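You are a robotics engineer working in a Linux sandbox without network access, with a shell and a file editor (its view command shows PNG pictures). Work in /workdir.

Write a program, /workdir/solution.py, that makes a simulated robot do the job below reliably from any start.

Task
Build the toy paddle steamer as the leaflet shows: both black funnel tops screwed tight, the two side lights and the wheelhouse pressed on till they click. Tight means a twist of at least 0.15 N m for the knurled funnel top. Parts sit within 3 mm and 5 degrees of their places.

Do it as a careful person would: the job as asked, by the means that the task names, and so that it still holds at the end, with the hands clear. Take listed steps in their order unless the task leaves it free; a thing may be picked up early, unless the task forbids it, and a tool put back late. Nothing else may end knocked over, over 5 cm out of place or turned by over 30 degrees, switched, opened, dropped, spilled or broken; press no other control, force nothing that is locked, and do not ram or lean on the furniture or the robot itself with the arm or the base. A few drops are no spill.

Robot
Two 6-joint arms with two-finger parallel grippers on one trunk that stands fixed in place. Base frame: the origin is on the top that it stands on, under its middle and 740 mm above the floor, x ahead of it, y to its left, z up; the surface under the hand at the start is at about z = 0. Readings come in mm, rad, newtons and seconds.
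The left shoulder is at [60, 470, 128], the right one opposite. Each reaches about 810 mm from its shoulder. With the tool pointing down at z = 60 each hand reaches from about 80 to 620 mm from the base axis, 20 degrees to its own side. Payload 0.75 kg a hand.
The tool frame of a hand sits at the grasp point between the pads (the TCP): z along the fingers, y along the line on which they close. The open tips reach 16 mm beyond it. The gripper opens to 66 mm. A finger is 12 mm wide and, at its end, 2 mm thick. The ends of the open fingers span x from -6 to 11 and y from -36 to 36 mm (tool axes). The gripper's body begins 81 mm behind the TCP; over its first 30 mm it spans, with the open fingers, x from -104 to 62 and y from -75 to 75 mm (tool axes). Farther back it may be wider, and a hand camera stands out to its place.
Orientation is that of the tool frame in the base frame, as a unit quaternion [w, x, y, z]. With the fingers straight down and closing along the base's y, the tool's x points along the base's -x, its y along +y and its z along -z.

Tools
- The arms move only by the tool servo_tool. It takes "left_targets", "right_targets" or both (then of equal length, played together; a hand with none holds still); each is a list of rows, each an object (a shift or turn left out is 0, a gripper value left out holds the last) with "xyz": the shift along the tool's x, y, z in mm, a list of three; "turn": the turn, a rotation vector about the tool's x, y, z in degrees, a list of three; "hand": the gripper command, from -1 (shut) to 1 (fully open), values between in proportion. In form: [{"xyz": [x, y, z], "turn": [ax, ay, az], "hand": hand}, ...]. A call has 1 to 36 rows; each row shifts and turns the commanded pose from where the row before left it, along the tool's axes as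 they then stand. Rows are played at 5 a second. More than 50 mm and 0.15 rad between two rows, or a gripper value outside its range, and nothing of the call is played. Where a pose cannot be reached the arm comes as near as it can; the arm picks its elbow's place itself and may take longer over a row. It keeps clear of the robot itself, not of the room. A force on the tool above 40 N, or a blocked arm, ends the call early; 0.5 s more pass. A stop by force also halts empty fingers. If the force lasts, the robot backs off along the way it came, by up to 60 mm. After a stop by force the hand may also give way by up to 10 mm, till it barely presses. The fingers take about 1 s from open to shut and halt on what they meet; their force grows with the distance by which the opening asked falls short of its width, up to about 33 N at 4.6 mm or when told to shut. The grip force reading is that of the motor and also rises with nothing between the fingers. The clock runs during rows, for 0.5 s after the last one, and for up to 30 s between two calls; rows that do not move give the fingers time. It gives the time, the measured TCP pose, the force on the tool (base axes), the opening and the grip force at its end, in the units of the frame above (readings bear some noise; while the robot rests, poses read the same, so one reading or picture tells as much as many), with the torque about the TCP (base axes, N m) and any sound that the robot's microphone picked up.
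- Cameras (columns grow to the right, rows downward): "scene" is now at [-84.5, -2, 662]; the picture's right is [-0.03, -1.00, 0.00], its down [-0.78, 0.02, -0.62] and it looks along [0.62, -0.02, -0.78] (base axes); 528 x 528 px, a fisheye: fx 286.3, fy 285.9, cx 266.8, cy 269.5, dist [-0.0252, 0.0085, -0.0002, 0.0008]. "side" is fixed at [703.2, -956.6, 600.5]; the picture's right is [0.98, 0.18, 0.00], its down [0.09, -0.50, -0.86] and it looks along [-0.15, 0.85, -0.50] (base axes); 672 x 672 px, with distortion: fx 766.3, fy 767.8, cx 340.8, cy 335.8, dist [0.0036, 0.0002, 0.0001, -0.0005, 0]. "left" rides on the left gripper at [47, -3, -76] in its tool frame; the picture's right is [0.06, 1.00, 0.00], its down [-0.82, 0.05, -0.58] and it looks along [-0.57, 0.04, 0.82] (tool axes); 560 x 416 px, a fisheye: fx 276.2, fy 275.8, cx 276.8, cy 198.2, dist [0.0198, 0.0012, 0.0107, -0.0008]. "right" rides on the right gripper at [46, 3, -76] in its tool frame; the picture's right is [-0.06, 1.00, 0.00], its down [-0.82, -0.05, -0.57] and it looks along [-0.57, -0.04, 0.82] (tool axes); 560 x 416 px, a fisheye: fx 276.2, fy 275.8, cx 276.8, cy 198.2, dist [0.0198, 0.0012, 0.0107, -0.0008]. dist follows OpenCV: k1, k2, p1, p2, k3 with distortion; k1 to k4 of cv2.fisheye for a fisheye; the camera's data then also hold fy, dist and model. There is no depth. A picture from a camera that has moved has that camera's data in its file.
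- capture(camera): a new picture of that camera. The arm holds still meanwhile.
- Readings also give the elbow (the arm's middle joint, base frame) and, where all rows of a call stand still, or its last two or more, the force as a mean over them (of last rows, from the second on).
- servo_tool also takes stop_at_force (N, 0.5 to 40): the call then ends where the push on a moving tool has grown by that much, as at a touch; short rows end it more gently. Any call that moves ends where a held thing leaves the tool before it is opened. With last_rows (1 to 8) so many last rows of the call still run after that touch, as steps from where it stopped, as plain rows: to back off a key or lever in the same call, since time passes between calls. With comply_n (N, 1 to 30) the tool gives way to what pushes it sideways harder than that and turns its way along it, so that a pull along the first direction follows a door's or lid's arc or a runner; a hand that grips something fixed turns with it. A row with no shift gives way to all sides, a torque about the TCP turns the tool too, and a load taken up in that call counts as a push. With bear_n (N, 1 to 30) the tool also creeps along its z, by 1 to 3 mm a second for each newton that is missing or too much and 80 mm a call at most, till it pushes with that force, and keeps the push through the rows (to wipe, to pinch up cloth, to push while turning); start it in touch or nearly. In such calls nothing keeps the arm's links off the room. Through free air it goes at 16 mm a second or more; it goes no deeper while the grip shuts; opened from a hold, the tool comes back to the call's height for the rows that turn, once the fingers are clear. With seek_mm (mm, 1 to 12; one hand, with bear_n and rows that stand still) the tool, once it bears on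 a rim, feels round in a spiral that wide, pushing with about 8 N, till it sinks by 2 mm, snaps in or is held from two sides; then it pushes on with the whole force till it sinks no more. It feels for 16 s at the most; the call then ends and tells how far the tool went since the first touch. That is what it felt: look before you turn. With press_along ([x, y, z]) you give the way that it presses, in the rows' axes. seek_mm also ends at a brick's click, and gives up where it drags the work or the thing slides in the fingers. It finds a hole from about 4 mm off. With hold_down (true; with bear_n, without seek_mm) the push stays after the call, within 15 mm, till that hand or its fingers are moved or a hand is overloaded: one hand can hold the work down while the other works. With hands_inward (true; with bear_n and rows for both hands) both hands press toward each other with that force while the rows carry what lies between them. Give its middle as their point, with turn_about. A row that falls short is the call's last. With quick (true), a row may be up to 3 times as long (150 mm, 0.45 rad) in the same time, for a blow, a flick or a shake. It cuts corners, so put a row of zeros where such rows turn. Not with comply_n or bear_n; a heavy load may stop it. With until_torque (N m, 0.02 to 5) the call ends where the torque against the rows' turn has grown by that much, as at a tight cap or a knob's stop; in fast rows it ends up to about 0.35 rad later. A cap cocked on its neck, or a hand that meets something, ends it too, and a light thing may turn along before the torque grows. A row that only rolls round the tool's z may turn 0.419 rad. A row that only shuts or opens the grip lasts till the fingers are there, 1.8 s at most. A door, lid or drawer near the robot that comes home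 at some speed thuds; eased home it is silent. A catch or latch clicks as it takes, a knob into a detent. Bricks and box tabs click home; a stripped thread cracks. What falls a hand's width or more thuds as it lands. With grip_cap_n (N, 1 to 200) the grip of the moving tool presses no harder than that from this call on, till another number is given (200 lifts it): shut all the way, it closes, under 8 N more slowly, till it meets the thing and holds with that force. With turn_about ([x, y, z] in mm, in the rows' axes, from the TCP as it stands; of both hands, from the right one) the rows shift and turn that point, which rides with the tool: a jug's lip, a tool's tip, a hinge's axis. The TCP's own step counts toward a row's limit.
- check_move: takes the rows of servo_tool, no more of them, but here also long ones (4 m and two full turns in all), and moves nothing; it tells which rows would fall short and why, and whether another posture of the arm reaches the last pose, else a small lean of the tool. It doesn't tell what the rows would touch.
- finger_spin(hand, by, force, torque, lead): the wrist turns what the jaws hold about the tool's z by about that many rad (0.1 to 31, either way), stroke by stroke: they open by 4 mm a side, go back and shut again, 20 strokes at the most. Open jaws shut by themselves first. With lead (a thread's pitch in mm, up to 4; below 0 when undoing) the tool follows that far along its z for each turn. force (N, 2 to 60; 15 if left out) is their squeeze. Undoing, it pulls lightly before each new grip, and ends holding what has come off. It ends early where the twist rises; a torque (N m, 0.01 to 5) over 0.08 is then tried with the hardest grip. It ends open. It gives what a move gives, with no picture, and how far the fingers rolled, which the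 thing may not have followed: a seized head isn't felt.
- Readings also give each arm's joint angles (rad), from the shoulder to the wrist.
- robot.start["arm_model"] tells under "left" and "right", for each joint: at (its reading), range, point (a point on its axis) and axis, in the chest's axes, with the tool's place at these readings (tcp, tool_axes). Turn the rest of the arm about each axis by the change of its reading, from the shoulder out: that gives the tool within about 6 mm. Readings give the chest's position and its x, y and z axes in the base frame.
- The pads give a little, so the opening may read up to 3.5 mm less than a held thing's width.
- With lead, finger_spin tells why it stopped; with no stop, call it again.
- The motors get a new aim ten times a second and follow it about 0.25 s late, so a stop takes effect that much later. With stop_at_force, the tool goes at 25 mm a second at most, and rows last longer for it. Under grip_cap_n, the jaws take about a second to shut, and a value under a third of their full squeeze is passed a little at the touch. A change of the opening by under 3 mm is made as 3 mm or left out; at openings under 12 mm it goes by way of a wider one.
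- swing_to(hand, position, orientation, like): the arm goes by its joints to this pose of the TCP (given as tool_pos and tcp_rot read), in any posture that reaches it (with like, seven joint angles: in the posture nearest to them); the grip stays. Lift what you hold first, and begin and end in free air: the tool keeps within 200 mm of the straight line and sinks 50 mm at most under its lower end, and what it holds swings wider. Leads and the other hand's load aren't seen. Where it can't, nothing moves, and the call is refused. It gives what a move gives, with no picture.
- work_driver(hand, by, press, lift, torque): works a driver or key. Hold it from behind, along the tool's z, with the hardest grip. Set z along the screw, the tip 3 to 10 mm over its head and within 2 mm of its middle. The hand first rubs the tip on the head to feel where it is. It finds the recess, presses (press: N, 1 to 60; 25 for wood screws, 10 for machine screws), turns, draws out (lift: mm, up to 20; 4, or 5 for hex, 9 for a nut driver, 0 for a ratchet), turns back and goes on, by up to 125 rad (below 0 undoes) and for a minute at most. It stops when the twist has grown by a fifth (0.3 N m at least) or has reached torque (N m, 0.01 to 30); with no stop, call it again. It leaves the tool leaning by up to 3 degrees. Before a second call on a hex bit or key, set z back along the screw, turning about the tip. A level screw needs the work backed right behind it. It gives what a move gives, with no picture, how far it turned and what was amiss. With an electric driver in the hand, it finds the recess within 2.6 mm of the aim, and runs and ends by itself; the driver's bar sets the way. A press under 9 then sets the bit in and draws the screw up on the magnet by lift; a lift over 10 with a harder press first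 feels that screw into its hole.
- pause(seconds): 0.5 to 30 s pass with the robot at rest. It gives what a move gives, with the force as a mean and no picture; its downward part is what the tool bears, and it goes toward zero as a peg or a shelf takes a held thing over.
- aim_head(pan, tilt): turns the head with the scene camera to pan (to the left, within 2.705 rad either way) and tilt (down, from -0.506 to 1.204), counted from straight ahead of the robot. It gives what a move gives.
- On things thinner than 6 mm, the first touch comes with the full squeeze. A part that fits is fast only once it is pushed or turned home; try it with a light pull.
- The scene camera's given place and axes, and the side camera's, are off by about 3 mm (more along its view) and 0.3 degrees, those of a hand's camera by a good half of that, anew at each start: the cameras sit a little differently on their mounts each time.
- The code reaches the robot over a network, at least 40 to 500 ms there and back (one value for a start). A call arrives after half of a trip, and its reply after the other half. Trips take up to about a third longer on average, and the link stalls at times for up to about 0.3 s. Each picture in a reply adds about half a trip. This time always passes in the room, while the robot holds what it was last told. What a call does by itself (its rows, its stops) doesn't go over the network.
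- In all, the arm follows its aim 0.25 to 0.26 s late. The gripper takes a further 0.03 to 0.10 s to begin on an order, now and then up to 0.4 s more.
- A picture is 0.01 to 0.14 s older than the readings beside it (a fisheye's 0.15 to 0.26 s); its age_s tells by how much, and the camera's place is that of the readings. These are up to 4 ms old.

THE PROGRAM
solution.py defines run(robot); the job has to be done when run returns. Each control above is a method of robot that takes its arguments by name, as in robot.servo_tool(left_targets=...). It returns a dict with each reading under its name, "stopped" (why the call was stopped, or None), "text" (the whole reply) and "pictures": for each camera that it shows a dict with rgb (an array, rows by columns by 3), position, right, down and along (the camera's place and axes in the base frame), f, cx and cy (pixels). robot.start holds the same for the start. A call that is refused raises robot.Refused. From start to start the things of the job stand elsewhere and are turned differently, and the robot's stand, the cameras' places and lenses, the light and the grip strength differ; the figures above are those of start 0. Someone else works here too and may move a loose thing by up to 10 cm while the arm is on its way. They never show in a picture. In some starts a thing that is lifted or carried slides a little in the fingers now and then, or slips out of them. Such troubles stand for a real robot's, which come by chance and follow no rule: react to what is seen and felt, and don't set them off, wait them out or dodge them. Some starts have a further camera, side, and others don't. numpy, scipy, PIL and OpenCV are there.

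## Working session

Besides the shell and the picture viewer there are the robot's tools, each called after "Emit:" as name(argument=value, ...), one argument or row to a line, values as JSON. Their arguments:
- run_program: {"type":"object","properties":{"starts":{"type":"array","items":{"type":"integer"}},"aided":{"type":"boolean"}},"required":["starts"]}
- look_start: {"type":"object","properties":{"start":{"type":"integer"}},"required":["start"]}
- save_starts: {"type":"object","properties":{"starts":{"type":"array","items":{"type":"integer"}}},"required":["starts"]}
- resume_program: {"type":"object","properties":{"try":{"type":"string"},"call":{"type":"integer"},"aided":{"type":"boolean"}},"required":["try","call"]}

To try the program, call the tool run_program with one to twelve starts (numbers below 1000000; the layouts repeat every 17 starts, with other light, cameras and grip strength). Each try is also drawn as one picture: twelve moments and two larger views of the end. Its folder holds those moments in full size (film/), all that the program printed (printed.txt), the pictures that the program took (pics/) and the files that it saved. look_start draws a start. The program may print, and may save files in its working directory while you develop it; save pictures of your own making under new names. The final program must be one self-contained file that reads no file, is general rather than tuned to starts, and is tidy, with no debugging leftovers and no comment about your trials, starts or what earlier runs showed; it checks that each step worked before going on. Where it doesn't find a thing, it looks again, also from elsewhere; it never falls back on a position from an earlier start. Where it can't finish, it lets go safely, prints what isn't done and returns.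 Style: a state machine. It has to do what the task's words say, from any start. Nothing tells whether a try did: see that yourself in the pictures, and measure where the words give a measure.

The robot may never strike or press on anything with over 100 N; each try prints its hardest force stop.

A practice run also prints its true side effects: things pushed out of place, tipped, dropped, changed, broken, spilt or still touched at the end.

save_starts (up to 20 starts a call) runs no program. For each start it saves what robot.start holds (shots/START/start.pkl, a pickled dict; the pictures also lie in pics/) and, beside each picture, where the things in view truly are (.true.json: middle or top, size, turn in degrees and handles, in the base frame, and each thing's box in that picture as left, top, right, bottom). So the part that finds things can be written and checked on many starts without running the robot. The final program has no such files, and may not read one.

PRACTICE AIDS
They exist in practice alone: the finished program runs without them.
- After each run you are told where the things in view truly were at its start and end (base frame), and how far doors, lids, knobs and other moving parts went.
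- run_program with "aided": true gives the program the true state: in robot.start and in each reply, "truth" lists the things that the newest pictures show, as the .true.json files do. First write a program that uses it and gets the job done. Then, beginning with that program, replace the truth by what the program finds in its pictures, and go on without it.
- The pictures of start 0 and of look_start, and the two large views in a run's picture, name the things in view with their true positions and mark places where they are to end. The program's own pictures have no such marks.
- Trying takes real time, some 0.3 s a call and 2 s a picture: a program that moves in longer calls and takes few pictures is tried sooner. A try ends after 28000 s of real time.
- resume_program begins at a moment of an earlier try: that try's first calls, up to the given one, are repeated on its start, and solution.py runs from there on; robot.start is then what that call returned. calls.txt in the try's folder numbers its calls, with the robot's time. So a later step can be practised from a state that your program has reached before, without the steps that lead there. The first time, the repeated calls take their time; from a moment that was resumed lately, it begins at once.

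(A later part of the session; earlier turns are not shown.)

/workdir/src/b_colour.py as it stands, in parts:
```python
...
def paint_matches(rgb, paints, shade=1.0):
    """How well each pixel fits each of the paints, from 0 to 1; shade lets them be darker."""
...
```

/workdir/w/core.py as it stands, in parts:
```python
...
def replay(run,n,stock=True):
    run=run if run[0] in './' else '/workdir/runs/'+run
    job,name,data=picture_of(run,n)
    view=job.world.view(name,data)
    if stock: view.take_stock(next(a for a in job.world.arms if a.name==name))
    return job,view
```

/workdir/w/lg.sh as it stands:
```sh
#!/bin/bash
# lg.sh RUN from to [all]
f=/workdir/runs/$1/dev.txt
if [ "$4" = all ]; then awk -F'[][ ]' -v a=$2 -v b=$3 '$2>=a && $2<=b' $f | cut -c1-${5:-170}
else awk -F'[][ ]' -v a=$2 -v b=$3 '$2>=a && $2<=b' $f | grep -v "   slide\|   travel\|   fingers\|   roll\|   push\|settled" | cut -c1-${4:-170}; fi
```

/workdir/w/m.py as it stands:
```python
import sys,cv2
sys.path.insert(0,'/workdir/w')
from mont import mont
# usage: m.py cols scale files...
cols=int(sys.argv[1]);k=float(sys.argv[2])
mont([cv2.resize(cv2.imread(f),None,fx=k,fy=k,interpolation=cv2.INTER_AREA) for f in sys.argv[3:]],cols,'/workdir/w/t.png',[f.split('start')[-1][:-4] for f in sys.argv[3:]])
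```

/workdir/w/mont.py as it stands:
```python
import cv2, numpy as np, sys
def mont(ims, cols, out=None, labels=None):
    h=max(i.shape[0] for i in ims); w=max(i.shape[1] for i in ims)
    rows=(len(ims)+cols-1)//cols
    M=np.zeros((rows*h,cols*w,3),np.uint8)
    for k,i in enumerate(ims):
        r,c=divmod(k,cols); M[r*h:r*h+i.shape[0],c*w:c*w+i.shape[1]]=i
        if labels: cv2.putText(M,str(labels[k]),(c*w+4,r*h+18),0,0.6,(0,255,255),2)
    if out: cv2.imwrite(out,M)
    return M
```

```bash
cd /workdir/w; ./lg.sh 026_start33 123 160 all 200; ./lg.sh 026_start37 0 31 all 260;  ./lg.sh 026_start37 100 140 200 | grep -v "^\[[0-9 ]*\] [A-Z]"
```

```text
[123 211]   look v025 right hull:0.54 paddlew:0.49 boiler:0.78 mast:0.47 aftfunn:0.82 captain:0.59 sailor:0.67 afttop:0.96 wheelho:0.77 smalltr:0.70
[123 211]   seated True [-0.5  0.6  1. ] 179.7
[123 211] CHOOSE green light try 0.0 h -21.5 [ 501.3 -216.   -31. ]
[123 211] INSPECT green light try 1.0 h -21.5 [ 501.3 -216.   -31. ]
[124 221]     travel r 12 at [ 360. -465.  240.] q [  1 -20 175   0 158   0] off [1.3 2.4 1.7] bias [-1 -3  0  2  0 -3]
[125 223]     travel l 9 at [575. 213. 137.] q [-46  59 104  -1 119   0] off [-2.1 -0.4 -0.3] bias [ 0  6 -6  1 -1 -2]
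[127 224]   look v026 left afttop:0.93 wheelho:0.92 liferin:0.82 captain:0.78 sailor:0.70 greenli:0.82 redligh:0.75 smalltr:0.57
[127 224]   plan green light left cost 10.8 lean 18 griptilt 80 w 16.0 at [609. 194.  24.] stop (array([430., -40.,   0.]), array([0., 0., 1.])) 10.4s
[127 224] TAKE green light try 1.0 h -21.5 [ 501.3 -215.9  -31. ]
[128 238]     travel l 14 at [596. 195.  66.] q [-53  79  92  18 117 145] off [ 0.2  3.  -0.8] bias [-2  7 -7  2 -1  0]
[130 240]   look v027 left hull:0.73 wheelho:0.60 afttop:0.96 greenli:0.76 sailor:0.70 captain:0.71 liferin:0.85 redligh:0.67 cabin:0.60 smalltr:0.62
[131 241]     slide l by [  6.5  -2.5 -24.7] off [ 0.7 -0.4 -1.8] ang 6 F [-15.9   8.7  -0.6]
[131 241]     settled 1.5 in 0 off [ 0.7 -0.4 -1.8] ang 6
[132 243]     slide l by [  4.6   0.7 -15.4] off [ 0.3 -1.2  1.9] ang 5 F [-16.5   9.4   1.4]
[135 245]     settled 0.9 in 3 off [0.4 0.1 1.5] ang 5
[136 246]     fingers 0.0 -> 14.8
[137 248]     slide l by [-0. -0. 25.] off [-0.2  0.1 -4.5] ang 5 F [-1.2 -1.2 -5.6]
[139 249]   look v028 left wheelho:0.65 greenli:0.48 sailor:0.72 liferin:0.88 smalltr:0.80
[139 249] SET_DOWN green light try 1.0 h -0.5 [ 501.2 -215.6  -30.9]
[140 257]     travel l 35 at [420. 666.  50.] q [ 53  38 168  -6 119 -23] off [ 1.9 -0.7  3.5] bias [ 1  1  0 -2 -3  3]
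[142 258]   look v029 left greenli:0.43
[143 259]     slide l by [ -2.3   2.9 -23.1] off [1.9 1.7 0.7] ang 5 F [1.2 0.7 3.3]
[144 260]     settled 1.5 in 1 off [-0.2  0.5 -0.8] ang 3
[145 261]     slide l by [ 0.2 -0.5 -5.7] off [ 1.7 -0.4  1.1] ang 6 F [0.8 0.7 3.6] touch
[146 262]    !! servo_tool None ['heard: thud, thud, thud']
[146 262]     fingers 24.3 -> 24.9
[147 264]     slide l by [ 3.9  4.8 44.6] off [-0.8 -1.6 -2.7] ang 6 F [-0.1 -0.5 -4.5]
[149 265]   look v030 left greenli:0.01! -['green light']
[149 265] CHOOSE green light try 1.0 h -25.4 [ 501.2 -215.6  -30.9]
[150 267]     travel l 6 at [417. 670. 196.] q [ 51  18 146  -1 150   0] off [-1.1  2.3 -2.6] bias [-1 -5  2 -1 -3  4]
[152 268]   look v031 left 
[153 270]     travel l 5 at [295. 647. 189.] q [ 65 -41 215  -1 107   1] off [0.6 1.1 3.6] bias [-2 -4  5  0 -5  1]
[155 271]   look v032 left 
[156 274]     travel l 8 at [416. 609. 189.] q [  22    2  172   30  132 -138] off [-1.  -2.3 -1.1] bias [-1 -2  2  1 -3 -2]
[158 275]   look v033 left 
[159 277]     travel l 4 at [555. 652. 190.] q [  30   58   86   14  162 -114] off [-1.6  0.4 -1.7] bias [-1  2 -6  0  2  0]
[0 0] SURVEY boiler try 0.0 h -20.4 [0. 0. 0.]
[1 4]     travel l 18 at [359. 470. 247.] q [  1 -21 174  -1 159   0] off [-0.4  0.2  8.7] bias [-3  5  4  4 -2 -1]
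[2 5]     fix_aim
[3 11]     travel r 25 at [ 358. -470.  243.] q [ -1 -21 175   2 158  -1] off [-1.2  0.   5.2] bias [ 4  5  0 -5  1  2]
[4 12]     fix_aim
[8 18]     travel r 6 at [ 553. -347.  205.] q [ 24  58  79   0 177   0] off [-1.7  1.9 -3.3] bias [ 2  6 -5 -5  3  3]
[10 20]   look v001 right hull:0.78 bigtray:0.47 roof:0.75 boiler:0.57 +['boiler', 'roof']
[11 28]     travel r 7 at [ 559. -228.  195.] q [ 59  49 105 -38 132  99] off [-1.2  2.8 -4. ] bias [ 1  3 -3 -6  1  5]
[13 29]   look v002 right roof:0.77 hull:0.74 boiler:0.76 bigtray:0.37 paddlew:0.76 +['paddle wheel']
[14 37]     travel r 6 at [ 466. -369.  274.] q [ 25  -2 147  -1 136   3] off [ 1.  -1.  -0.2] bias [ 1  2 -2 -4  0  2]
[16 38]   look v003 right hull:0.77 roof:0.60 paddlew:0.67 boiler:0.46 bigtray:0.50
[17 49]     travel r 5 at [ 372. -309.  271.] q [ 63 -16 163 -26 147 102] off [0.9 0.1 1.1] bias [ 2  1  0 -5  0  5]
[19 50]   look v004 right hull:0.67 roof:0.68 paddlew:0.73 boiler:0.60 bigtray:0.36
[20 62]     travel r 11 at [ 592. -441.  252.] q [ -9  42  97  38 146 -94] off [-1.9 -3.6 -1.3] bias [ 3  4 -4 -1  1  1]
[22 64]   look v005 right hull:0.69 paddlew:0.63 boiler:0.59 bigtray:0.41 afttop:0.64 +['aft top']
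[23 70]     travel r 6 at [ 481. -532.  270.] q [-22   3 143  14 139 -48] off [1.8 0.8 0.4] bias [ 2  2 -1 -1 -1  4]
[25 71]   look v006 right roof:0.71 hull:0.70 paddlew:0.65 boiler:0.51 afttop:0.21! bigtray:0.59
[26 80]     travel r 10 at [ 475. -154.  268.] q [ 75  48  78 -24 166  86] off [-2.2  3.  -1. ] bias [ 0  2 -3 -2  1  5]
[28 82]   look v007 right hull:0.70 roof:0.76 paddlew:0.65 boiler:0.69 afttop:0.04! bigtray:0.61 smalltr:0.63
[29 90]     travel r 8 at [ 310. -371.  282.] q [ 34 -40 179   6 158 -41] off [-0.1 -0.4  2.6] bias [-2  4 -1  0  0  0]
[31 91]   look v008 right hull:0.63 roof:0.78 paddlew:0.69 boiler:0.32! afttop:0.02! bigtray:0.55 smalltr:0.71
[100 322]     fix_aim
[103 326]   look v025 right boiler:0.60
[103 326]   plan boiler right cost 5.4 lean 61 griptilt 30 w 28.0 at [ 100. -554.   22.] stop None 7.7s
[104 337]    !! servo_tool None ["right hand out of reach, approached as far as the arm can: row 1 (row 1: the arm would meet the robot's body; short by 9.0 mm and 0.0 rad)"]
[105 338]     fix_aim
[106 340]    !! servo_tool None ["right hand out of reach, approached as far as the arm can: row 4 (row 4: the arm would meet the robot's body; short by 4.0 mm and 0.017 rad)"]
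[107 341]     fix_aim
[110 344]   look v026 right boiler:0.73
[110 344]   plan boiler right cost 8.7 lean 61 griptilt 30 w 28.0 at [  98. -558.   22.] stop None 7.3s
[112 367]    !! servo_tool None ["right hand out of reach, approached as far as the arm can: row 24 (row 24: the arm would meet the robot's body; short by 9.0 mm and 0.0 rad)"]
[112 367]     fix_aim
[116 380]   look v027 right boiler:0.70
[116 380]   plan boiler right cost 10.3 lean 61 griptilt 30 w 28.0 at [  98. -558.   22.] stop None 6.6s
[118 401]    !! servo_tool None ["right hand out of reach, approached as far as the arm can: row 19 (row 19: the arm would meet the robot's body; short by 3.0 mm and 0.052 rad)"]
[118 401]     fix_aim
[121 410]   look v028 right boiler:0.58
[121 410]   plan boiler right cost 9.6 lean 33 griptilt 60 w 28.0 at [  93. -566.   22.] stop None 5.5s
[122 421]    !! servo_tool None ["right hand out of reach, approached as far as the arm can: row 15 (row 15: the arm would meet the robot's body; short by 3.0 mm and 0.052 rad)"]
[123 422]     fix_aim
[124 428]    !! servo_tool None ["right hand out of reach, approached as far as the arm can: row 23 (row 23: the arm would meet the robot's body; short by 4.0 mm and 0.0 rad)"]
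[125 429]     fix_aim
[128 434]   look v029 right boiler:0.72
[128 434]   plan boiler right cost 9.9 lean 61 griptilt 30 w 28.0 at [  93. -567.   22.] stop None 6.6s
[129 447]    !! servo_tool None ["right hand out of reach, approached as far as the arm can: row 27 (row 27: the arm would meet the robot's body; short by 3.0 mm and 0.052 rad)"]
[129 447]     fix_aim
[133 460]   look v030 right boiler:0.65
[133 460]   plan boiler right cost 11.4 lean 53 griptilt 40 w 28.0 at [  95. -566.   22.] stop None 7.2s
[135 479]    !! servo_tool None ["right hand out of reach, approached as far as the arm can: row 11 (row 11: the arm would meet the robot's body; short by 3.0 mm and 0.052 rad)"]
[135 479]     fix_aim
```

```bash
cd /workdir/w; python m.py 3 0.45 ../runs/026_start33/v02[5-9].jpg ../runs/026_start33/v030.jpg; ls ../runs/026_start37 | grep -v "pkl\|jpg"; ls ../runs/026_start37/film
```

```text
calls.txt
dev.txt
film
film.png
pics
printed.txt
solution.py
00_0s.png
01_15s.png
02_49s.png
03_81s.png
04_110s.png
05_141s.png
06_183s.png
07_215s.png
08_272s.png
09_337s.png
10_421s.png
11_487s.png
```

View /workdir/w/t.png

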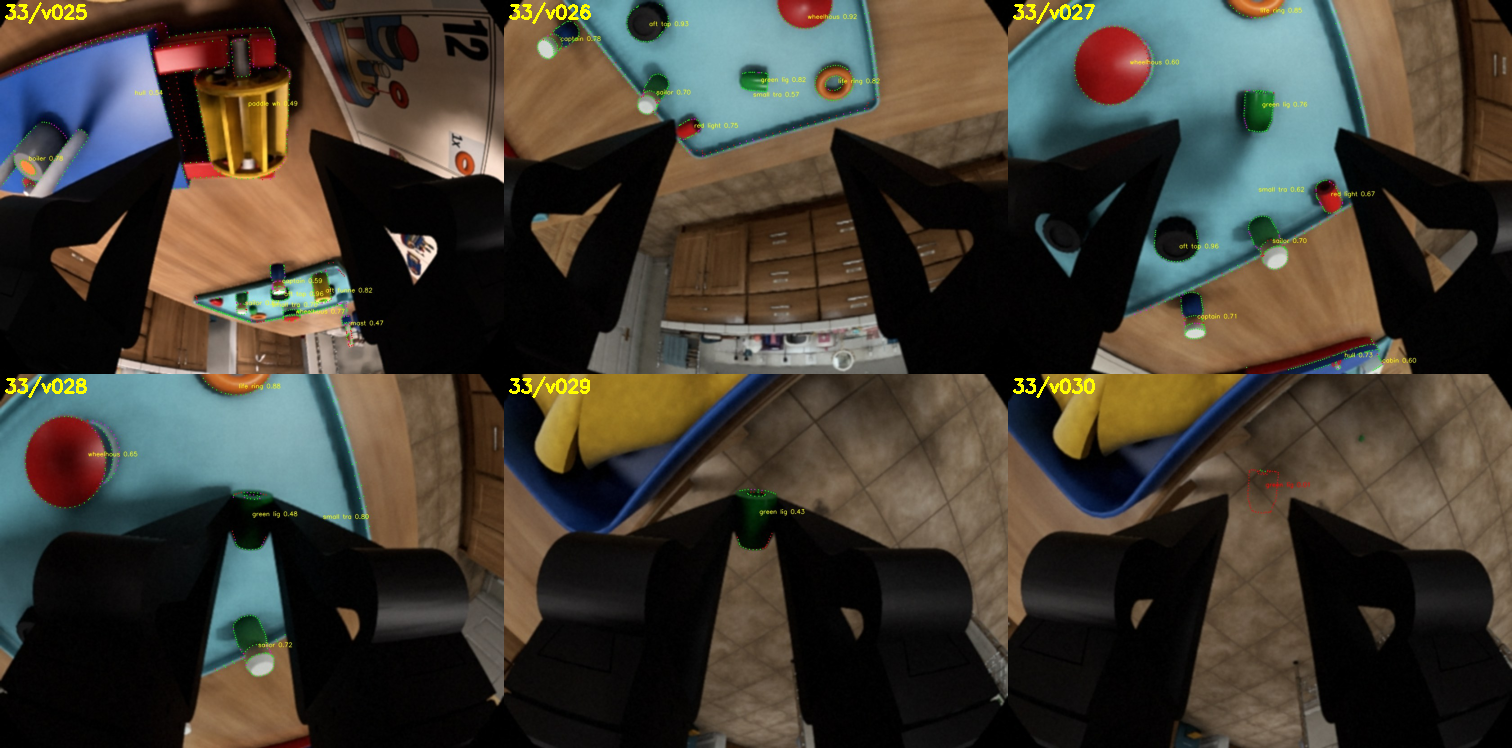

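```bash
cd /workdir/w; ls ../runs/026_start37/pics | head -8; grep -n "def on_table" -A8 ../src/*.py; python m.py 3 0.45 ../runs/026_start37/film/00_0s.png ../runs/026_start37/pics/00*scene.png ../runs/026_start37/v001.jpg ../runs/026_start37/v005.jpg ../runs/026_start37/v007.jpg ../runs/026_start37/v019.jpg ../runs/026_start37/v024.jpg
```

```text
000_left.json
000_left.png
000_right.json
000_right.png
000_scene.json
000_scene.png
000_side.json
000_side.png
../src/b_colour.py:33:def on_table(points, margin=0.0):
../src/b_colour.py-34-    x, y = points[..., 0], points[..., 1]
../src/b_colour.py-35-    return (x > margin) & (x < TABLE_DEPTH - margin) & (np.abs(y) < TABLE_HALF_WIDTH - margin)
../src/b_colour.py-36-
../src/b_colour.py-37-
../src/b_colour.py-38-def camera_pose(data):
../src/b_colour.py-39-    u, _, vt = np.linalg.svd(np.array([data["right"], data["down"], data["along"]], float).T)
../src/b_colour.py-40-    return pose(data["position"], u @ vt)
../src/b_colour.py-41-
```

View /workdir/w/t.png

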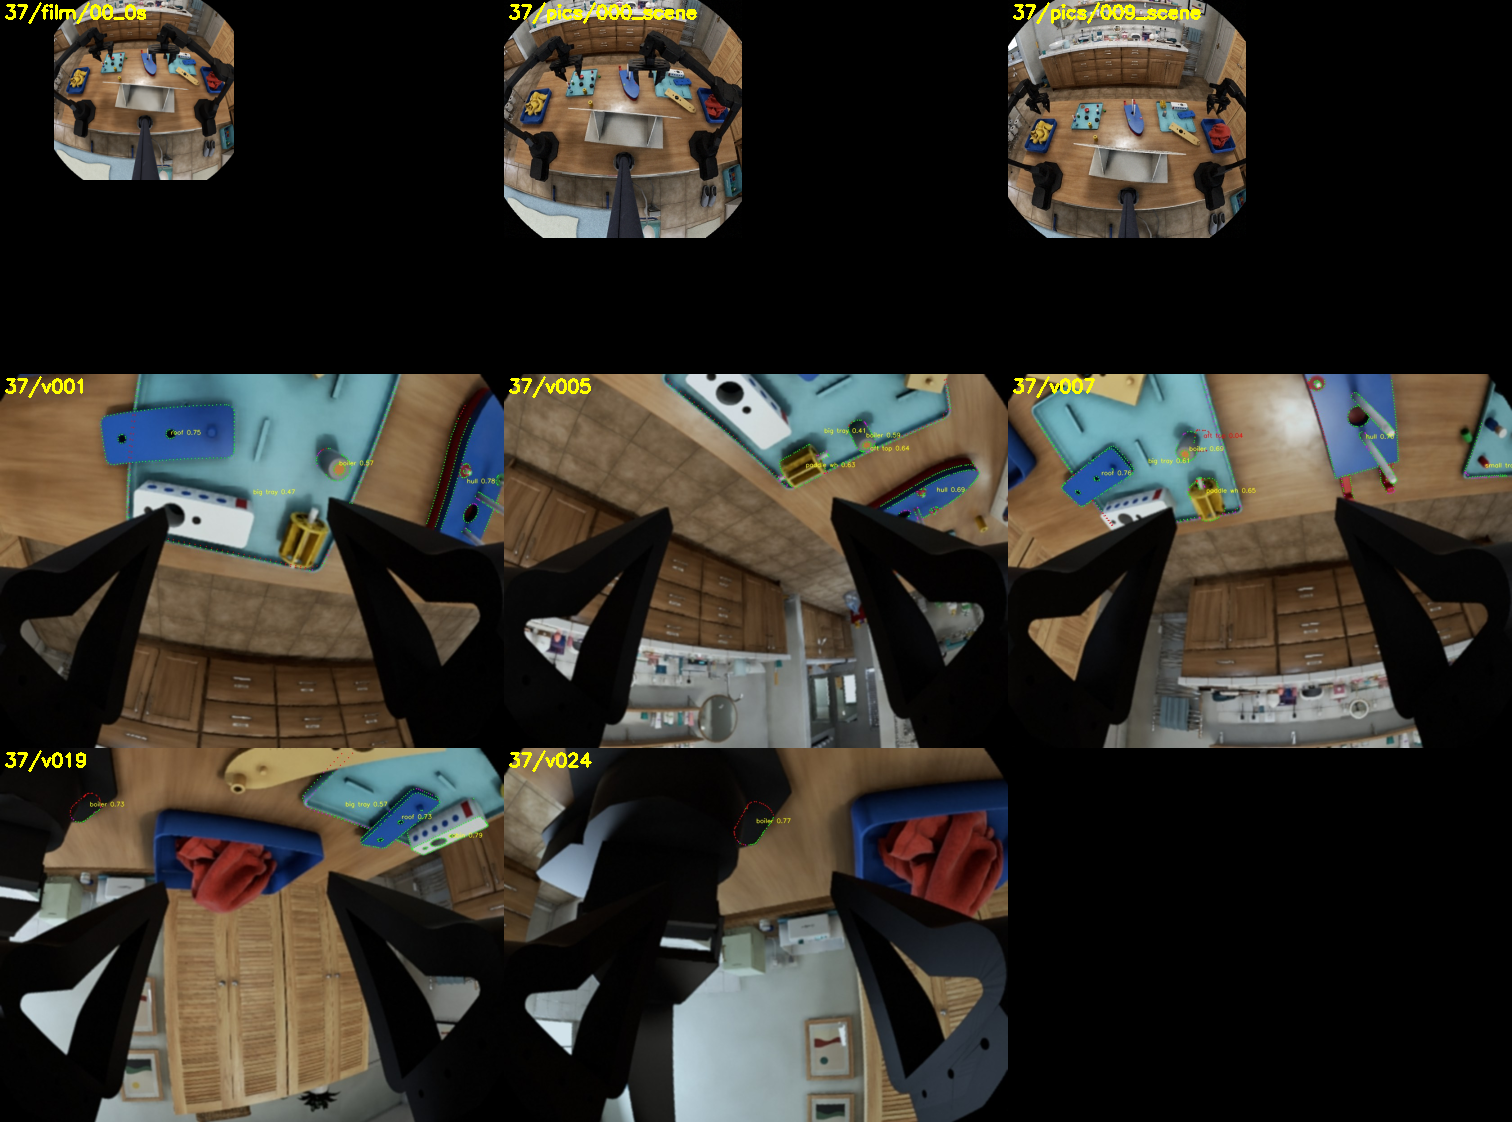

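```bash
cd /workdir/w; cat ../src/b_colour.py; cat core.py t23.py t24.py t21.py
```

```text
# ---------------------------------------------------------------------------
# Colours and pictures
# ---------------------------------------------------------------------------

(ANY, HOLE, UNSEEN, WOOD, TEAL, BLUE, RED, YELLOW, TAN, GREEN, ORANGE,
 WHITE, GREY, PALE, STEEL, BLACK, SKIN, GLOSSY_BLACK, SHADOW) = range(19)

# For each paint: hue and its leeway (degrees), saturation range, brightness range.
PAINTS = {
    WOOD: (28, 5, 0.30, 0.70, 0.15, 0.85),
    TEAL: (189, 7, 0.20, 0.70, 0.08, 1.00),
    BLUE: (220, 7, 0.30, 1.00, 0.09, 1.00),
    RED: (1, 6, 0.45, 1.00, 0.12, 1.00),
    YELLOW: (44, 8, 0.58, 1.00, 0.15, 1.00),
    TAN: (40, 4, 0.33, 0.62, 0.45, 1.00),
    GREEN: (130, 16, 0.33, 1.00, 0.09, 1.00),
    ORANGE: (24, 5, 0.70, 1.00, 0.50, 1.00),
    WHITE: (0, 180, 0.00, 0.18, 0.35, 1.00),
    GREY: (0, 180, 0.00, 0.28, 0.10, 0.60),
    PALE: (0, 180, 0.00, 0.25, 0.15, 1.00),
    STEEL: (0, 180, 0.00, 0.35, 0.08, 1.00),
    BLACK: (0, 180, 0.00, 1.00, 0.00, 0.24),
    SKIN: (26, 8, 0.25, 0.60, 0.22, 1.00),
    GLOSSY_BLACK: (0, 180, 0.00, 0.10, 0.00, 0.58),
    SHADOW: (0, 180, 0.00, 1.00, 0.00, 0.00),
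}
USUAL_COLOURS = {WOOD: (0.562, 0.41, 0.275), TEAL: (0.414, 0.60, 0.63)}
TABLE_DEPTH, TABLE_HALF_WIDTH = 700, 780


def on_table(points, margin=0.0):
    x, y = points[..., 0], points[..., 1]
    return (x > margin) & (x < TABLE_DEPTH - margin) & (np.abs(y) < TABLE_HALF_WIDTH - margin)


def camera_pose(data):
    u, _, vt = np.linalg.svd(np.array([data["right"], data["down"], data["along"]], float).T)
    return pose(data["position"], u @ vt)


def paint_matches(rgb, paints, shade=1.0):
    """How well each pixel fits each of the paints, from 0 to 1; shade lets them be darker."""
    hue, saturation, value = cv2.split(cv2.cvtColor(rgb, cv2.COLOR_RGB2HSV))
    grain = 0.012 / (value + 0.01)
    hue_blur, saturation_blur = 2 + 60 * grain / (saturation + 0.05), 0.06 + grain
    match = np.zeros((SHADOW + 1,) + hue.shape, np.float32)
    for paint in paints:
        middle, leeway, pale, vivid, dark, bright = PAINTS[paint]
        off = (np.maximum(180 - np.abs(np.abs(hue - middle) - 180) - leeway, 0) / hue_blur) ** 2
        off += (np.maximum(np.maximum(pale - saturation, saturation - vivid), 0) / saturation_blur) ** 2
        off += (np.maximum(shade * dark - value, 0) / (0.2 * shade * dark + 0.001)) ** 2
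        if bright < 1:
            off += (np.maximum(value - bright, 0) / 0.07) ** 2
        match[paint] = np.exp(-0.5 * np.minimum(off, 30))
    match[GLOSSY_BLACK] = np.maximum(match[GLOSSY_BLACK], match[BLACK])
    return match


class Picture:
    """One picture, with its lens and with how well each pixel matches each paint."""

    def __init__(self, data):
        self.raw = cv2.GaussianBlur(data["rgb"].astype(np.float32) / 255, (0, 0), 0.6)
        self.height, self.width = self.raw.shape[:2]
        self.focal = np.array([data["f"], data.get("fy", data["f"])])
        self.centre = np.array([data["cx"], data["cy"]])
        self.dist = np.array(data["dist"], float)
        self.read_pose = camera_pose(data)
        self.rgb = self.match = None

    def cast(self, camera, gain):
        """The gain that gives table and trays their usual colours, and its weight; wood's glare misleads."""
        u, v = grid(np.arange(4, self.width, 6), np.arange(4, self.height, 6))
        rays = self.rays(np.c_[u, v]) @ camera[:3, :3].T
        floor = camera[:3, 3] - rays * (camera[2, 3] / np.minimum(rays[:, 2:], -1e-6))
        samples = self.raw[v, u][on_table(floor, 20) & (self.raw[v, u].max(1) < 0.98)]
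        weight = 0.001
        for _ in range(3 if len(samples) else 0):
            match = paint_matches(samples[None] * np.float32(gain), USUAL_COLOURS)[:, 0]
            wood, teal = (np.log(usual / (samples[match[paint] > 0.2] + 0.005)) for paint, usual in USUAL_COLOURS.items())
            teal = teal[teal[:, 1] < np.log(gain[1]) + 0.6]
            both = np.vstack([wood, teal])
            if len(both) > 150:
                tint, weight = (teal, 1) if len(teal) > 80 else (both, 0.1)
                gain = np.exp(np.median(tint - tint[:, 1:2], 0) + np.median(both[:, 1]))
        return gain, weight

    def balance(self, gain):
        self.rgb = self.raw * np.float32(gain)
        self.match = paint_matches(self.rgb, PAINTS, 0.55)

    def bend(self, angle):
        square = angle * angle
        k = self.dist
        return angle * (1 + square * (k[0] + square * (k[1] + square * (k[2] + square * k[3]))))

    def project(self, points):
        """Pixels of points given in the camera's frame."""
        radius = np.maximum(np.hypot(points[..., 0], points[..., 1]), 1e-9)
        scale = self.bend(np.minimum(np.arctan2(radius, points[..., 2]), 1.6)) / radius
        return points[..., :2] * scale[..., None] * self.focal + self.centre

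    def rays(self, pixels):
        """Unit rays through pixels, in the camera's frame."""
        flat = (np.asarray(pixels, float) - self.centre) / self.focal
        bent = np.maximum(np.linalg.norm(flat, axis=-1, keepdims=True), 1e-9)
        angles = np.linspace(0, 1.6, 400)
        angle = np.interp(bent, self.bend(angles), angles)
        return np.concatenate([flat / bent * np.sin(angle), np.cos(angle)], -1)

    def inside(self, pixels, margin=4):
        u, v = pixels[..., 0], pixels[..., 1]
        return ((u > margin) & (v > margin) & (u < self.width - 1 - margin) & (v < self.height - 1 - margin)
                & (np.linalg.norm((pixels - self.centre) / self.focal, axis=-1) < 1.05))

    def matches(self, paint, pixels):
        u = np.clip(np.rint(pixels[..., 0]).astype(int), 0, self.width - 1)
        v = np.clip(np.rint(pixels[..., 1]).astype(int), 0, self.height - 1)
        return self.match[paint, v, u]

    def colours(self, pixels):
        pixels = pixels.astype(np.float32)
        return cv2.remap(self.rgb, pixels[..., 0], pixels[..., 1], cv2.INTER_CUBIC, borderMode=cv2.BORDER_REPLICATE)
import glob,os
for _f in sorted(glob.glob('/workdir/src/[a-z]_*.py'))+['/workdir/w/dev.py']:
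    exec(compile(open(_f).read(),os.path.basename(_f),'exec'))
np.set_printoptions(precision=2,suppress=True,linewidth=200)
VERBOSE=[False]
def dlog(*a):
    if VERBOSE[0]: print(*a)
def load(f):
    return load_job(zlib.decompress(open(f,'rb').read()),None)[0]
def calls(run):
    out=[];f=open(run+'/calls.pkl','rb')
    while True:
        try: out.append(pickle.load(f))
        except EOFError: return out
import json
def picture_of(run,n):
    job,_,c,_=load_job(zlib.decompress(open(f'{run}/w{n:03d}.pkl','rb').read()),None)
    cs=[x for x in calls(run) if x[0]>c]
    cap=next(x for x in cs if x[1]=='capture');name=cap[2]['camera'];data=dict(cap[3]['pictures'][name])
    for x in cs:
        if x is cap: break
        for a in job.world.arms: a.note(x[3])
    js=[f for f in sorted(glob.glob(f'{run}/pics/*_{name}.json')) if np.allclose(json.load(open(f))['position'],data['position'],atol=.06)]
    same=[x for x in calls(run) if x[1]=='capture' and x[2]['camera']==name and np.allclose(x[3]['pictures'][name]['position'],data['position'],atol=.06)]
    k=[x[0] for x in same].index(cap[0])
    data['rgb']=cv2.imread(js[k-len(same)][:-5]+'.png')[:,:,::-1].copy()
    return job,name,data
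def replay(run,n,stock=True):
    run=run if run[0] in './' else '/workdir/runs/'+run
    job,name,data=picture_of(run,n)
    view=job.world.view(name,data)
    if stock: view.take_stock(next(a for a in job.world.arms if a.name==name))
    return job,view
import sys
from core import *
run='/workdir/runs/'+sys.argv[1]
names=sys.argv[2].split(',')
for f in sorted(glob.glob(run+'/s*_choose.pkl'))[int(sys.argv[3]):int(sys.argv[4])]:
    job=load(f);w=job.world
    print(os.path.basename(f),*[(n,w.things[n].found,station(w.things[n].pose())*(1,1,57.3),round(w.things[n].pose()[2,3],1)) for n in names])
from core import *
import sys
job,v=replay(sys.argv[1],int(sys.argv[2]))
W=job.world;th=W.things[sys.argv[3]];th.found=False
print('easel',station(W.things['easel'].pose()),'hull',station(W.hull.pose()))
for paint in th.kind.patches:
  for count,rays,whole in v.blobs(paint):
    print('blob',count,whole,v.picture.project(rays.mean(0)@v.camera.pose()[:3,:3]))
    for T in v.guesses(th.kind,paint,count,rays):
        f=v.try_pose(th,T,2+.1*th.kind.shape.radius);T2=f.pose()
        print('  ',T[:3,3],T2[:3,3],T2[:3,2],'%.2f %d'%(f.score,f.count),f.good,v.fits_in(th,T2),v.convincing(f,th,rays), 'dist %.0f'%norm(f.guess[:3,3]))
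from core import *
import sys
job,v=replay(sys.argv[1],int(sys.argv[2]))
th=job.world.things[sys.argv[3]];f=v.fits[th];o=f.outline
print(f.score,f.count,len(o))
P=v.picture
for k in range(0,len(o),max(1,len(o)//14)):
    s=1 if o.own[0][k] else -1
    row=[]
    for d in (-4,-2,2,4):
        p=o.pixels[k]+s*d*o.across[k]
        c=P.rgb[int(round(p[1])),int(round(p[0]))];h=cv2.cvtColor(c[None,None],cv2.COLOR_RGB2HSV)[0,0]
        pt=o.paint[(0 if s*d<0 else 1),k]
        row.append('%3.0f %.2f %.2f m%.1f'%(*h,P.matches(pt,p)))
    print(o.paint[:,k],'%.2f %5.2f'%(f.sure[k],f.misfit[k]),' | '.join(row))
```

```bash
cd /workdir/w; cat ../src/d_edges.py; cat reg.py regcmp.py; python m.py 3 0.45 ../runs/026_start37/v00[3468].jpg ../runs/026_start37/v01[01].jpg
```

```text
# ---------------------------------------------------------------------------
# Edges: where a model says they are, and where the picture has them
# ---------------------------------------------------------------------------

class Outline:
    """The visible edge points of the first of the placed shapes, with the paint on either side."""

    def __init__(self, picture, camera, placed, spacing, side=1.6):
        shape, T = placed[0]
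        self.picture = picture
        eye = camera[:3, 3]
        found = [solid.edges(apply(inverse(T), eye)) for solid in shape.solids]
        rows = np.vstack([rows[seen] for rows, seen in found])
        owner = np.concatenate([np.full(seen.sum(), n) for n, (_, seen) in enumerate(found)])
        self.points, self.tangents = rows[:, :3], rows[:, 3:]
        self.move(inverse(camera) @ T)
        keep = np.flatnonzero(picture.inside(self.pixels))
        direction = heading(self.across[keep]) % np.pi // 0.8
        cells = (self.pixels[keep] // spacing) @ [4, 4000] + direction
        keep = keep[np.unique(cells, return_index=True)[1]] if spacing > 3 else keep
        pixels, across = self.pixels[keep], self.across[keep]
        probes = picture.rays(np.vstack([pixels - side * across, pixels + side * across]))
        hits = Hits(placed, eye, probes @ camera[:3, :3].T)
        depth, paint, rise, body, solid = (
            v.reshape(2, -1) for v in (hits.depth, hits.paint, hits.rise, hits.body, hits.solid))
        own = (body == 0) & (solid == owner[keep])
        distance = np.linalg.norm(self.seen_at[keep], axis=1)
        hidden = (depth < distance - np.where(own, 12, 2.5)).any(0) | (paint == UNSEEN).any(0)
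        shaded = own.all(0) & (np.abs(rise[0] - rise[1]) > 0.7) & (paint[0] > UNSEEN)
        useful = own.any(0) & ~hidden & ((paint[0] != paint[1]) | shaded) & (paint.max(0) > UNSEEN)
        cells = (pixels // spacing) @ [400, 400000] + paint.T @ [1, 20]
        chosen = np.flatnonzero(useful)[np.unique(cells[useful], return_index=True)[1]]
        self.rows = keep[chosen]
        self.points, self.tangents = self.points[self.rows], self.tangents[self.rows]
        self.paint, self.own = paint[:, chosen], body[:, chosen] == 0
        self.step = np.where(self.paint[0] == self.paint[1], np.sign(rise[1] - rise[0])[chosen], 0)
        self.move(inverse(camera) @ T)

    def __len__(self):
        return len(self.points)

    def move(self, in_camera):
        """Projects the points anew, for another pose of the shape in the camera's frame."""
        self.seen_at = apply(in_camera, self.points)
        self.pixels = self.picture.project(self.seen_at)
        run = self.picture.project(self.seen_at + 0.1 * self.tangents @ in_camera[:3, :3].T) - self.pixels
        self.across = unit(run[:, ::-1] * [1, -1])

    def slopes(self):
        """Pixels across each edge for one mm along each axis of the camera."""
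        moved = self.picture.project(self.seen_at + 0.01 * np.eye(3)[:, None])
        return ((moved - self.pixels) * self.across).sum(2).T * 100

    def agreement(self, pixels, *sides):
        """How well the paints on both sides fit, for edges at pixels (..., point, 2), at the best of some distances."""
        fit = 1.0
        for a, b in ((0, 1), (1, 0)):
            at = pixels + (a - b) * np.reshape(sides, (-1,) + (1,) * pixels.ndim) * self.across
            match = self.picture.matches(self.paint[a], at)
            unlike = 1 - self.picture.matches(self.paint[b], at)
            known = self.paint[a] > UNSEEN
            background = np.maximum(match, (0.4 + 0.5 * self.picture.matches(SHADOW, at)) * unlike)
            other = np.where(self.own[a] | (self.paint[a] == self.paint[b]), match, background)
            fit = fit * np.where(known, other, np.where(self.paint[a] == HOLE, 0.6 + 0.4 * unlike, unlike)).max(0)
        return fit

    def measure(self, reach):
        """Offsets of the picture's edges along the normals, how sure each is, and whether it is lit."""
        steps = np.arange(-reach - 1.5, reach + 1.6, 0.5)
        line = self.pixels + steps[:, None, None] * self.across
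        run = self.across[:, ::-1] * [0.8, -0.8]
        strip = sum(self.picture.colours(line + k * run) for k in (-1, 0, 1)) / 3
        change = strip[2:] - strip[:-2]
        strength = np.linalg.norm(change, axis=2) / np.sqrt(np.abs(strip[1:-1].max(2)) + 0.15)
        darker_hole = (self.paint[0] == HOLE) * 1.0 - (self.paint[1] == HOLE)
        wanted = np.where(np.maximum(*self.paint) == WHITE, self.step + darker_hole, self.step)
        before, middle, after = strength[:-2], strength[1:-1], strength[2:]
        peak = (middle > before) & (middle >= after) & (change[1:-1].sum(2) * wanted >= 0)
        offsets = steps[2:-2, None] + 0.25 * (before - after) / np.minimum(before - 2 * middle + after, -1e-9)
        sure = peak * middle ** 2 / (middle ** 2 + 0.06 ** 2) * self.agreement(line[2:-2], 2.0, 3.5)
        best = (sure * np.exp(-0.5 * (steps[2:-2, None] / reach) ** 2)).argmax(0)
        column = np.arange(len(self))
        sure = sure[best, column]
        lit = np.maximum(np.clip(strip.max((0, 2)) / 0.12 - 0.6, 0, 1), sure)
        return np.where(sure > 0.15, offsets[best, column], 0), np.where(sure > 0.15, sure, 0), lit
# reg.py OUT : replays a sample of looks and stores the fits
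import os;os.environ['OPENBLAS_NUM_THREADS']='1'
from core import *
import sys,re
out={}
part=int(sys.argv[2])
runs=sorted(glob.glob('/workdir/runs/021_*'))
extra={'021_start21':[34],'021_start18':list(range(112,142,2)),'021_start30':[38,39,46,50]}
for run in runs[part::2]:
    ns=[int(m.group(1)) for l in open(run+'/dev.txt') for m in [re.search(r'look v(\d+)',l)] if m]
    if 'start22' in run or 'start17' in run: ns=ns[:30]
    for n in sorted(set(ns[3::9]+extra.get(os.path.basename(run),[]))):
        try: job,v=replay(run,n)
        except Exception as e: print(run,n,repr(e));continue
        out[os.path.basename(run),n]={t.name:(v.fits[t].score if t in v.fits else -1,v.saw(t),t.found,inverse(v.camera.pose())@t.pose(),v.fits[t].count if t in v.fits else 0) for t in job.world.things.values()}
pickle.dump(out,open(f'reg_{sys.argv[1]}_{part}.pkl','wb'))
import pickle,sys,numpy as np,collections
L=lambda n:{**pickle.load(open(f'reg_{n}_0.pkl','rb')),**pickle.load(open(f'reg_{n}_1.pkl','rb'))}
A,B=L(sys.argv[1]),L(sys.argv[2]);S=collections.defaultdict(list)
for k in A:
    for n,a in A[k].items():
        b=B[k][n];d=np.linalg.norm(a[3][:3,3]-b[3][:3,3])
        if a[4]>22 and b[4]>22: S[n].append((a[0],b[0],a[1],b[1],d))
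        if a[2]!=b[2] or (d>3 and a[2] and (a[1] or b[1]) and np.linalg.norm(a[3][:3,3])<260 and 'tray' not in n): print(k,n,'found',a[2],b[2],'score %.2f %.2f d %.1f'%(a[0],b[0],d))
for n,s in S.items():
    s=np.array(s,float);print('%-13s n %3d score %.2f -> %.2f  p10 %.2f -> %.2f good %3d -> %3d  d50 %.2f'%(n,len(s),*s[:,:2].mean(0),*np.percentile(s[:,:2],10,axis=0),*s[:,2:4].sum(0),np.median(s[:,4])))
```

View /workdir/w/t.png

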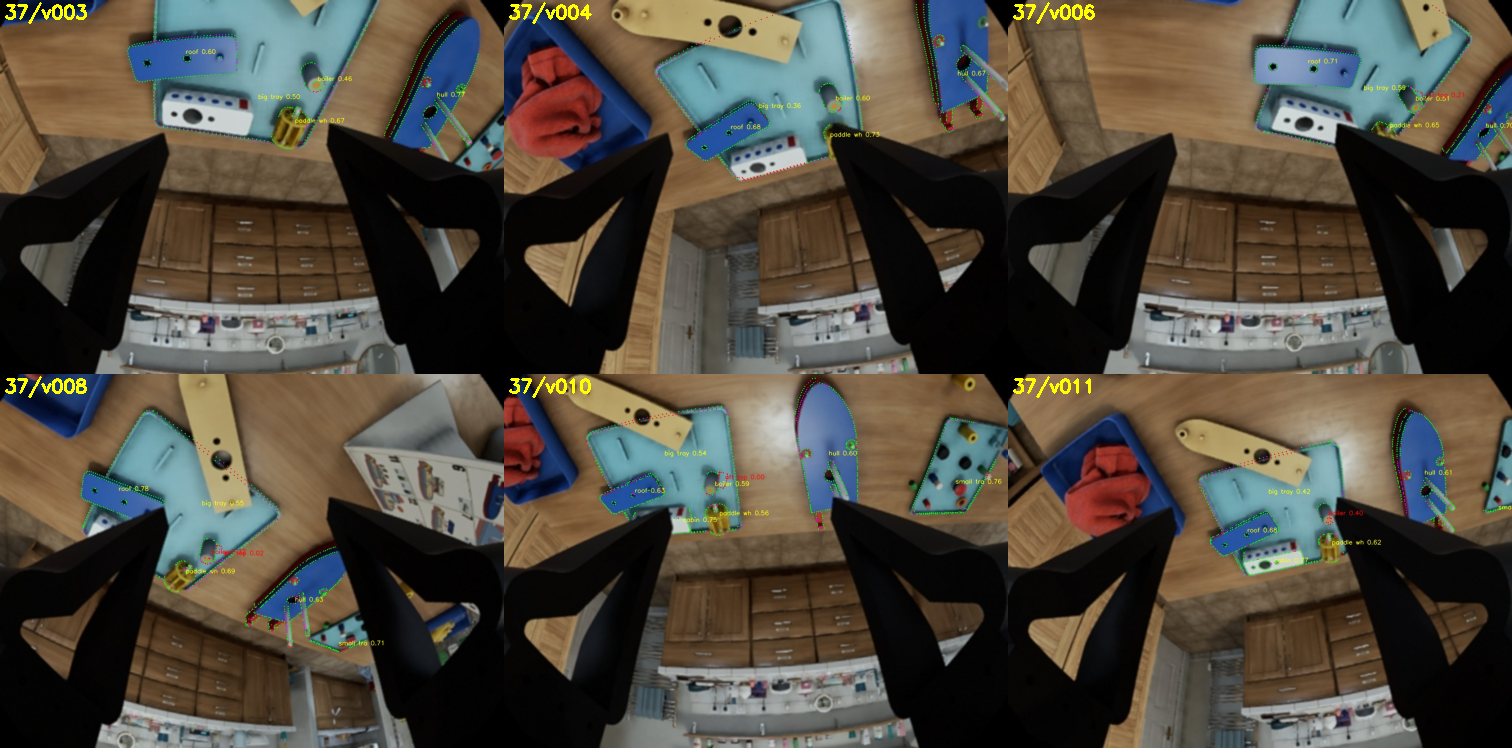

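```bash
cd /workdir/w; for n in 4 11; do python t24.py 026_start37 $n deck; done; python t24.py 026_start37 3 cabin; python t24.py 026_start37 1 cabin
```

```text
easel [89.82  7.99 -0.12] hull [543.81 -33.29  -2.94]
blob 11891.32 False [203.74  37.61]
   [ 363.11 -434.77    0.  ] [ 349.63 -401.22    5.7 ] [-0.14  0.05  0.99] 0.36 190 True True False dist 363
   [ 396.83 -373.42    0.  ] [ 395.26 -345.31   10.66] [-0.13  0.01  0.99] 0.78 199 True True False dist 348
blob 9613.44 False [441.69  98.27]
   [ 630.11 -121.12    0.  ] [ 629.76 -119.86    0.05] [0. 0. 1.] 0.01 174 False True False dist 483
   [ 563.16 -141.58    0.  ] [ 589.13 -132.14    5.81] [-0.08 -0.03  1.  ] 0.03 160 False True False dist 435
blob 963.54 False [ 25.4  189.33]
blob 852.48 True [523.34 135.4 ]
blob 348.55333333333334 False [546.41 106.41]
blob 341.0 True [224.78 236.83]
blob 215.0 False [303.54   2.91]
blob 145.95999999999998 False [ 62.3  190.15]
blob 76.0 False [  3.06 153.88]
blob 35.0 False [  8.25 166.43]
blob 29.0 True [323.86 265.14]
blob 26.0 True [368.35 293.81]
blob 24.0 False [195.63 180.21]
blob 21.0 False [187.67 183.71]
blob 20.0 True [394.35 288.85]
easel [89.36  7.96 -0.12] hull [542.77 -33.18  -2.94]
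blob 11838.653333333334 False [350.49  51.44]
blob 8724.446666666667 False [275.98 239.96]
blob 6888.8533333333335 False [512.18 101.29]
blob 7757.0 True [236.14  88.99]
   [ 389.11 -384.33    0.  ] [ 391.38 -354.11    2.6 ] [-0.13  0.08  0.99] 0.46 153 True True False dist 461
   [ 352.29 -443.87    0.  ] [ 351.4  -398.66    6.12] [-0.13  0.02  0.99] 0.49 195 True True False dist 464
blob 5017.953333333333 False [79.31 36.86]
   [ 175.7  -586.43    0.  ] [ 182.95 -598.71    1.54] [0.01 0.05 1.  ] 0.04 126 False False False dist 514
   [ 160.71 -654.81    0.  ] [ 172.87 -696.92    5.69] [0.01 0.06 1.  ] 0.05 106 False False False dist 556
blob 2875.9466666666667 False [ 33.11 165.99]
blob 392.0 True [210.14 184.46]
blob 196.51999999999998 False [ 76.51 183.58]
blob 95.0 True [149.06  43.14]
blob 87.0 False [390.56 313.51]
blob 44.0 True [302.34 298.91]
blob 39.0 True [ 13.53 170.19]
blob 37.0 True [205.54 204.7 ]
blob 33.0 False [186.03 190.67]
blob 35.0 True [202.37 141.54]
blob 33.0 True [231.94  26.84]
blob 33.0 True [455.63  13.97]
easel [90.13  7.72 -0.12] hull [544.32 -33.44  -2.94]
blob 4011.0 False [229.26 127.72]
   [ 637.57 -420.49    4.  ] [ 637.25 -418.27    4.05] [-0. -0.  1.] 0.69 175 True True True dist 404
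   [ 642.52 -374.76    4.  ] [ 639.04 -376.41    4.07] [-0. -0.  1.] 0.53 177 True True True dist 405
blob 1617.0 True [311.27  82.02]
   [ 574.88 -309.21    3.98] [ 588.95 -313.83    4.  ] [-0. -0.  1.] 0.04 154 False True False dist 376
   [ 529.39 -302.37    3.98] [ 547.02 -311.84    3.99] [-0. -0.  1.] 0.04 165 False True False dist 358
blob 504.6133333333333 False [377.36  90.29]
blob 387.0 True [350.81  93.21]
blob 156.8 False [336.15  12.43]
blob 71.0 True [338.32 127.88]
blob 80.0 False [172.16  17.24]
blob 80.0 True [545.3  165.09]
blob 48.0 True [272.85 286.55]
blob 30.0 True [513.6  105.84]
blob 38.0 True [273.16 247.98]
blob 36.0 True [272.33 294.34]
easel [92.41  7.71 -0.12] hull [547.56 -32.75  -2.94]
blob 5594.72 False [227.74 157.24]
   [ 642.18 -358.52    4.  ] [ 641.74 -375.32    4.1 ] [-0.  0.  1.] 0.56 177 True True True dist 304
   [ 634.68 -403.91    4.  ] [ 639.69 -417.26    4.1 ] [-0. -0.  1.] 0.82 156 True True True dist 304
blob 654.08 False [288.22 205.93]
blob 509.0 True [375.06 105.86]
blob 361.62666666666667 False [419.3   76.61]
blob 320.0 True [307.26 141.34]
blob 264.3333333333333 False [352.28 169.03]
blob 139.0 False [142.07 132.31]
blob 126.0 True [300.66 163.87]
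blob 71.0 True [293.51 179.43]
blob 66.0 False [152.15  16.26]
blob 59.0 True [310.33 194.78]
blob 49.0 False [353.85   3.66]
blob 54.0 True [267.98 381.98]
blob 47.0 True [267.79 390.36]
blob 42.0 True [347.5  392.01]
blob 40.0 True [269.4  339.06]
```

```bash
cd /workdir/w; cat > t30.py <<'E'
from core import *
import sys
ims=[]
for n in map(int,sys.argv[3:]):
    job,v=replay(sys.argv[1],n,False)
    P=v.picture;paint=globals()[sys.argv[2]]
    print(n,'gain',job.world.gains)
    m=paint_matches(P.rgb,[paint,WOOD])
    hsv=cv2.cvtColor(P.rgb,cv2.COLOR_RGB2HSV)
    a=np.clip(P.rgb[:,:,::-1]*255,0,255).astype(np.uint8)
    b=np.dstack([m[WOOD],m[paint],m[paint]>.5])*255
    c=cv2.applyColorMap(np.clip((hsv[...,0]-20)*8,0,255).astype(np.uint8),cv2.COLORMAP_JET)
    ims.append(np.hstack([a,b.astype(np.uint8),c]))
cv2.imwrite('t.png',np.vstack(ims))
E
python t30.py 026_start37 TAN 4 11; python t21.py 026_start37 11 boiler
```

```text
4 gain {'scene': (array([0.98, 1.  , 1.  ]), 1), 'right': (array([0.82, 0.86, 0.88]), 4)}
11 gain {'scene': (array([0.98, 1.  , 1.  ]), 1), 'right': (array([0.83, 0.87, 0.89]), 8)}
0.3969542625191383 25.0 25
[ 4 12] 0.62 -0.07 199 0.36 0.23 m0.7 | 196 0.46 0.21 m0.3 | 189 0.39 0.47 m1.0 | 188 0.38 0.51 m1.0
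[ 4 12] 0.77  0.03 198 0.35 0.23 m0.8 | 196 0.43 0.22 m0.4 | 189 0.38 0.50 m1.0 | 189 0.37 0.52 m1.0
[ 4 12] 0.83 -0.08 198 0.34 0.23 m0.9 | 196 0.40 0.23 m0.5 | 189 0.35 0.53 m1.0 | 189 0.35 0.57 m1.0
[ 4 12] 0.84  0.44 199 0.33 0.24 m0.9 | 193 0.39 0.29 m0.5 | 189 0.33 0.63 m1.0 | 188 0.31 0.65 m1.0
[ 4 12] 0.92  0.73 198 0.32 0.26 m0.9 | 194 0.38 0.30 m0.6 | 189 0.32 0.64 m1.0 | 188 0.31 0.66 m1.0
[ 4 12] 0.66 -0.01 198 0.37 0.23 m0.7 | 195 0.44 0.24 m0.3 | 188 0.37 0.47 m1.0 | 187 0.36 0.51 m1.0
[ 4 12] 0.58  0.05 199 0.36 0.23 m0.7 | 196 0.45 0.22 m0.3 | 189 0.39 0.45 m1.0 | 188 0.37 0.51 m1.0
[ 4 12] 0.50  0.11 198 0.37 0.23 m0.7 | 196 0.43 0.24 m0.4 | 188 0.36 0.49 m1.0 | 187 0.35 0.52 m1.0
[ 4 12] 0.75  0.26 199 0.35 0.24 m0.8 | 195 0.43 0.24 m0.4 | 188 0.33 0.57 m1.0 | 187 0.32 0.63 m1.0
[12 10] 0.00 -0.00 202 0.19 0.40 m1.0 |  82 0.01 0.55 m1.0 |  29 0.56 0.73 m0.2 |  29 0.54 0.71 m0.1
[12 10] 0.00 -0.00 201 0.16 0.38 m1.0 | 189 0.03 0.51 m1.0 |  29 0.53 0.72 m0.1 |  29 0.54 0.71 m0.1
[12 10] 0.00 -0.00 195 0.15 0.41 m1.0 |  83 0.01 0.56 m1.0 |  29 0.53 0.72 m0.1 |  29 0.54 0.71 m0.1
[ 4 12] 0.97 -0.03 198 0.10 0.42 m1.0 | 194 0.23 0.31 m1.0 | 188 0.30 0.65 m1.0 | 187 0.31 0.66 m1.0
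[ 4 12] 0.96 -0.15 178 0.03 0.48 m1.0 | 192 0.22 0.33 m1.0 | 189 0.30 0.65 m1.0 | 187 0.31 0.66 m1.0
[12 10] 0.23 -0.00 201 0.21 0.35 m1.0 |  38 0.07 0.57 m1.0 |  29 0.58 0.73 m0.3 |  29 0.54 0.71 m0.1
[12 10] 0.00  0.00 186 0.08 0.30 m1.0 |  47 0.04 0.57 m1.0 |  29 0.53 0.72 m0.1 |  29 0.54 0.71 m0.1
[ 4 12] 0.68 -0.25  29 0.19 0.62 m0.9 | 101 0.02 0.55 m1.0 | 187 0.33 0.62 m1.0 | 187 0.34 0.62 m1.0
[12 10] 0.00  0.00 188 0.31 0.56 m0.9 | 187 0.17 0.56 m1.0 |  29 0.53 0.72 m0.1 |  29 0.56 0.73 m0.2
[12 10] 0.00  0.01 188 0.36 0.53 m0.6 | 185 0.21 0.54 m1.0 |  29 0.53 0.72 m0.1 |  29 0.54 0.72 m0.1
[12 10] 0.00  0.01 186 0.28 0.63 m0.9 | 184 0.19 0.60 m1.0 |  29 0.54 0.72 m0.1 |  29 0.54 0.72 m0.1
[ 4 12] 0.00 -0.08  29 0.54 0.72 m0.0 |  33 0.18 0.62 m0.9 | 187 0.28 0.64 m1.0 | 187 0.29 0.60 m1.0
[ 4 12] 0.64  1.60  29 0.19 0.62 m0.9 | 178 0.07 0.55 m1.0 | 188 0.33 0.58 m1.0 | 189 0.36 0.58 m1.0
[ 4 12] 0.79  0.11  29 0.47 0.70 m0.0 |  35 0.15 0.60 m1.0 | 187 0.37 0.50 m1.0 | 188 0.38 0.50 m1.0
[ 4 12] 0.00 -0.08  29 0.53 0.72 m0.0 |  34 0.19 0.61 m1.0 | 187 0.35 0.54 m1.0 | 188 0.37 0.50 m1.0
[ 4 12] 0.00 -0.08  29 0.54 0.71 m0.0 |  30 0.32 0.65 m0.6 | 187 0.32 0.55 m1.0 | 187 0.34 0.55 m1.0
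```

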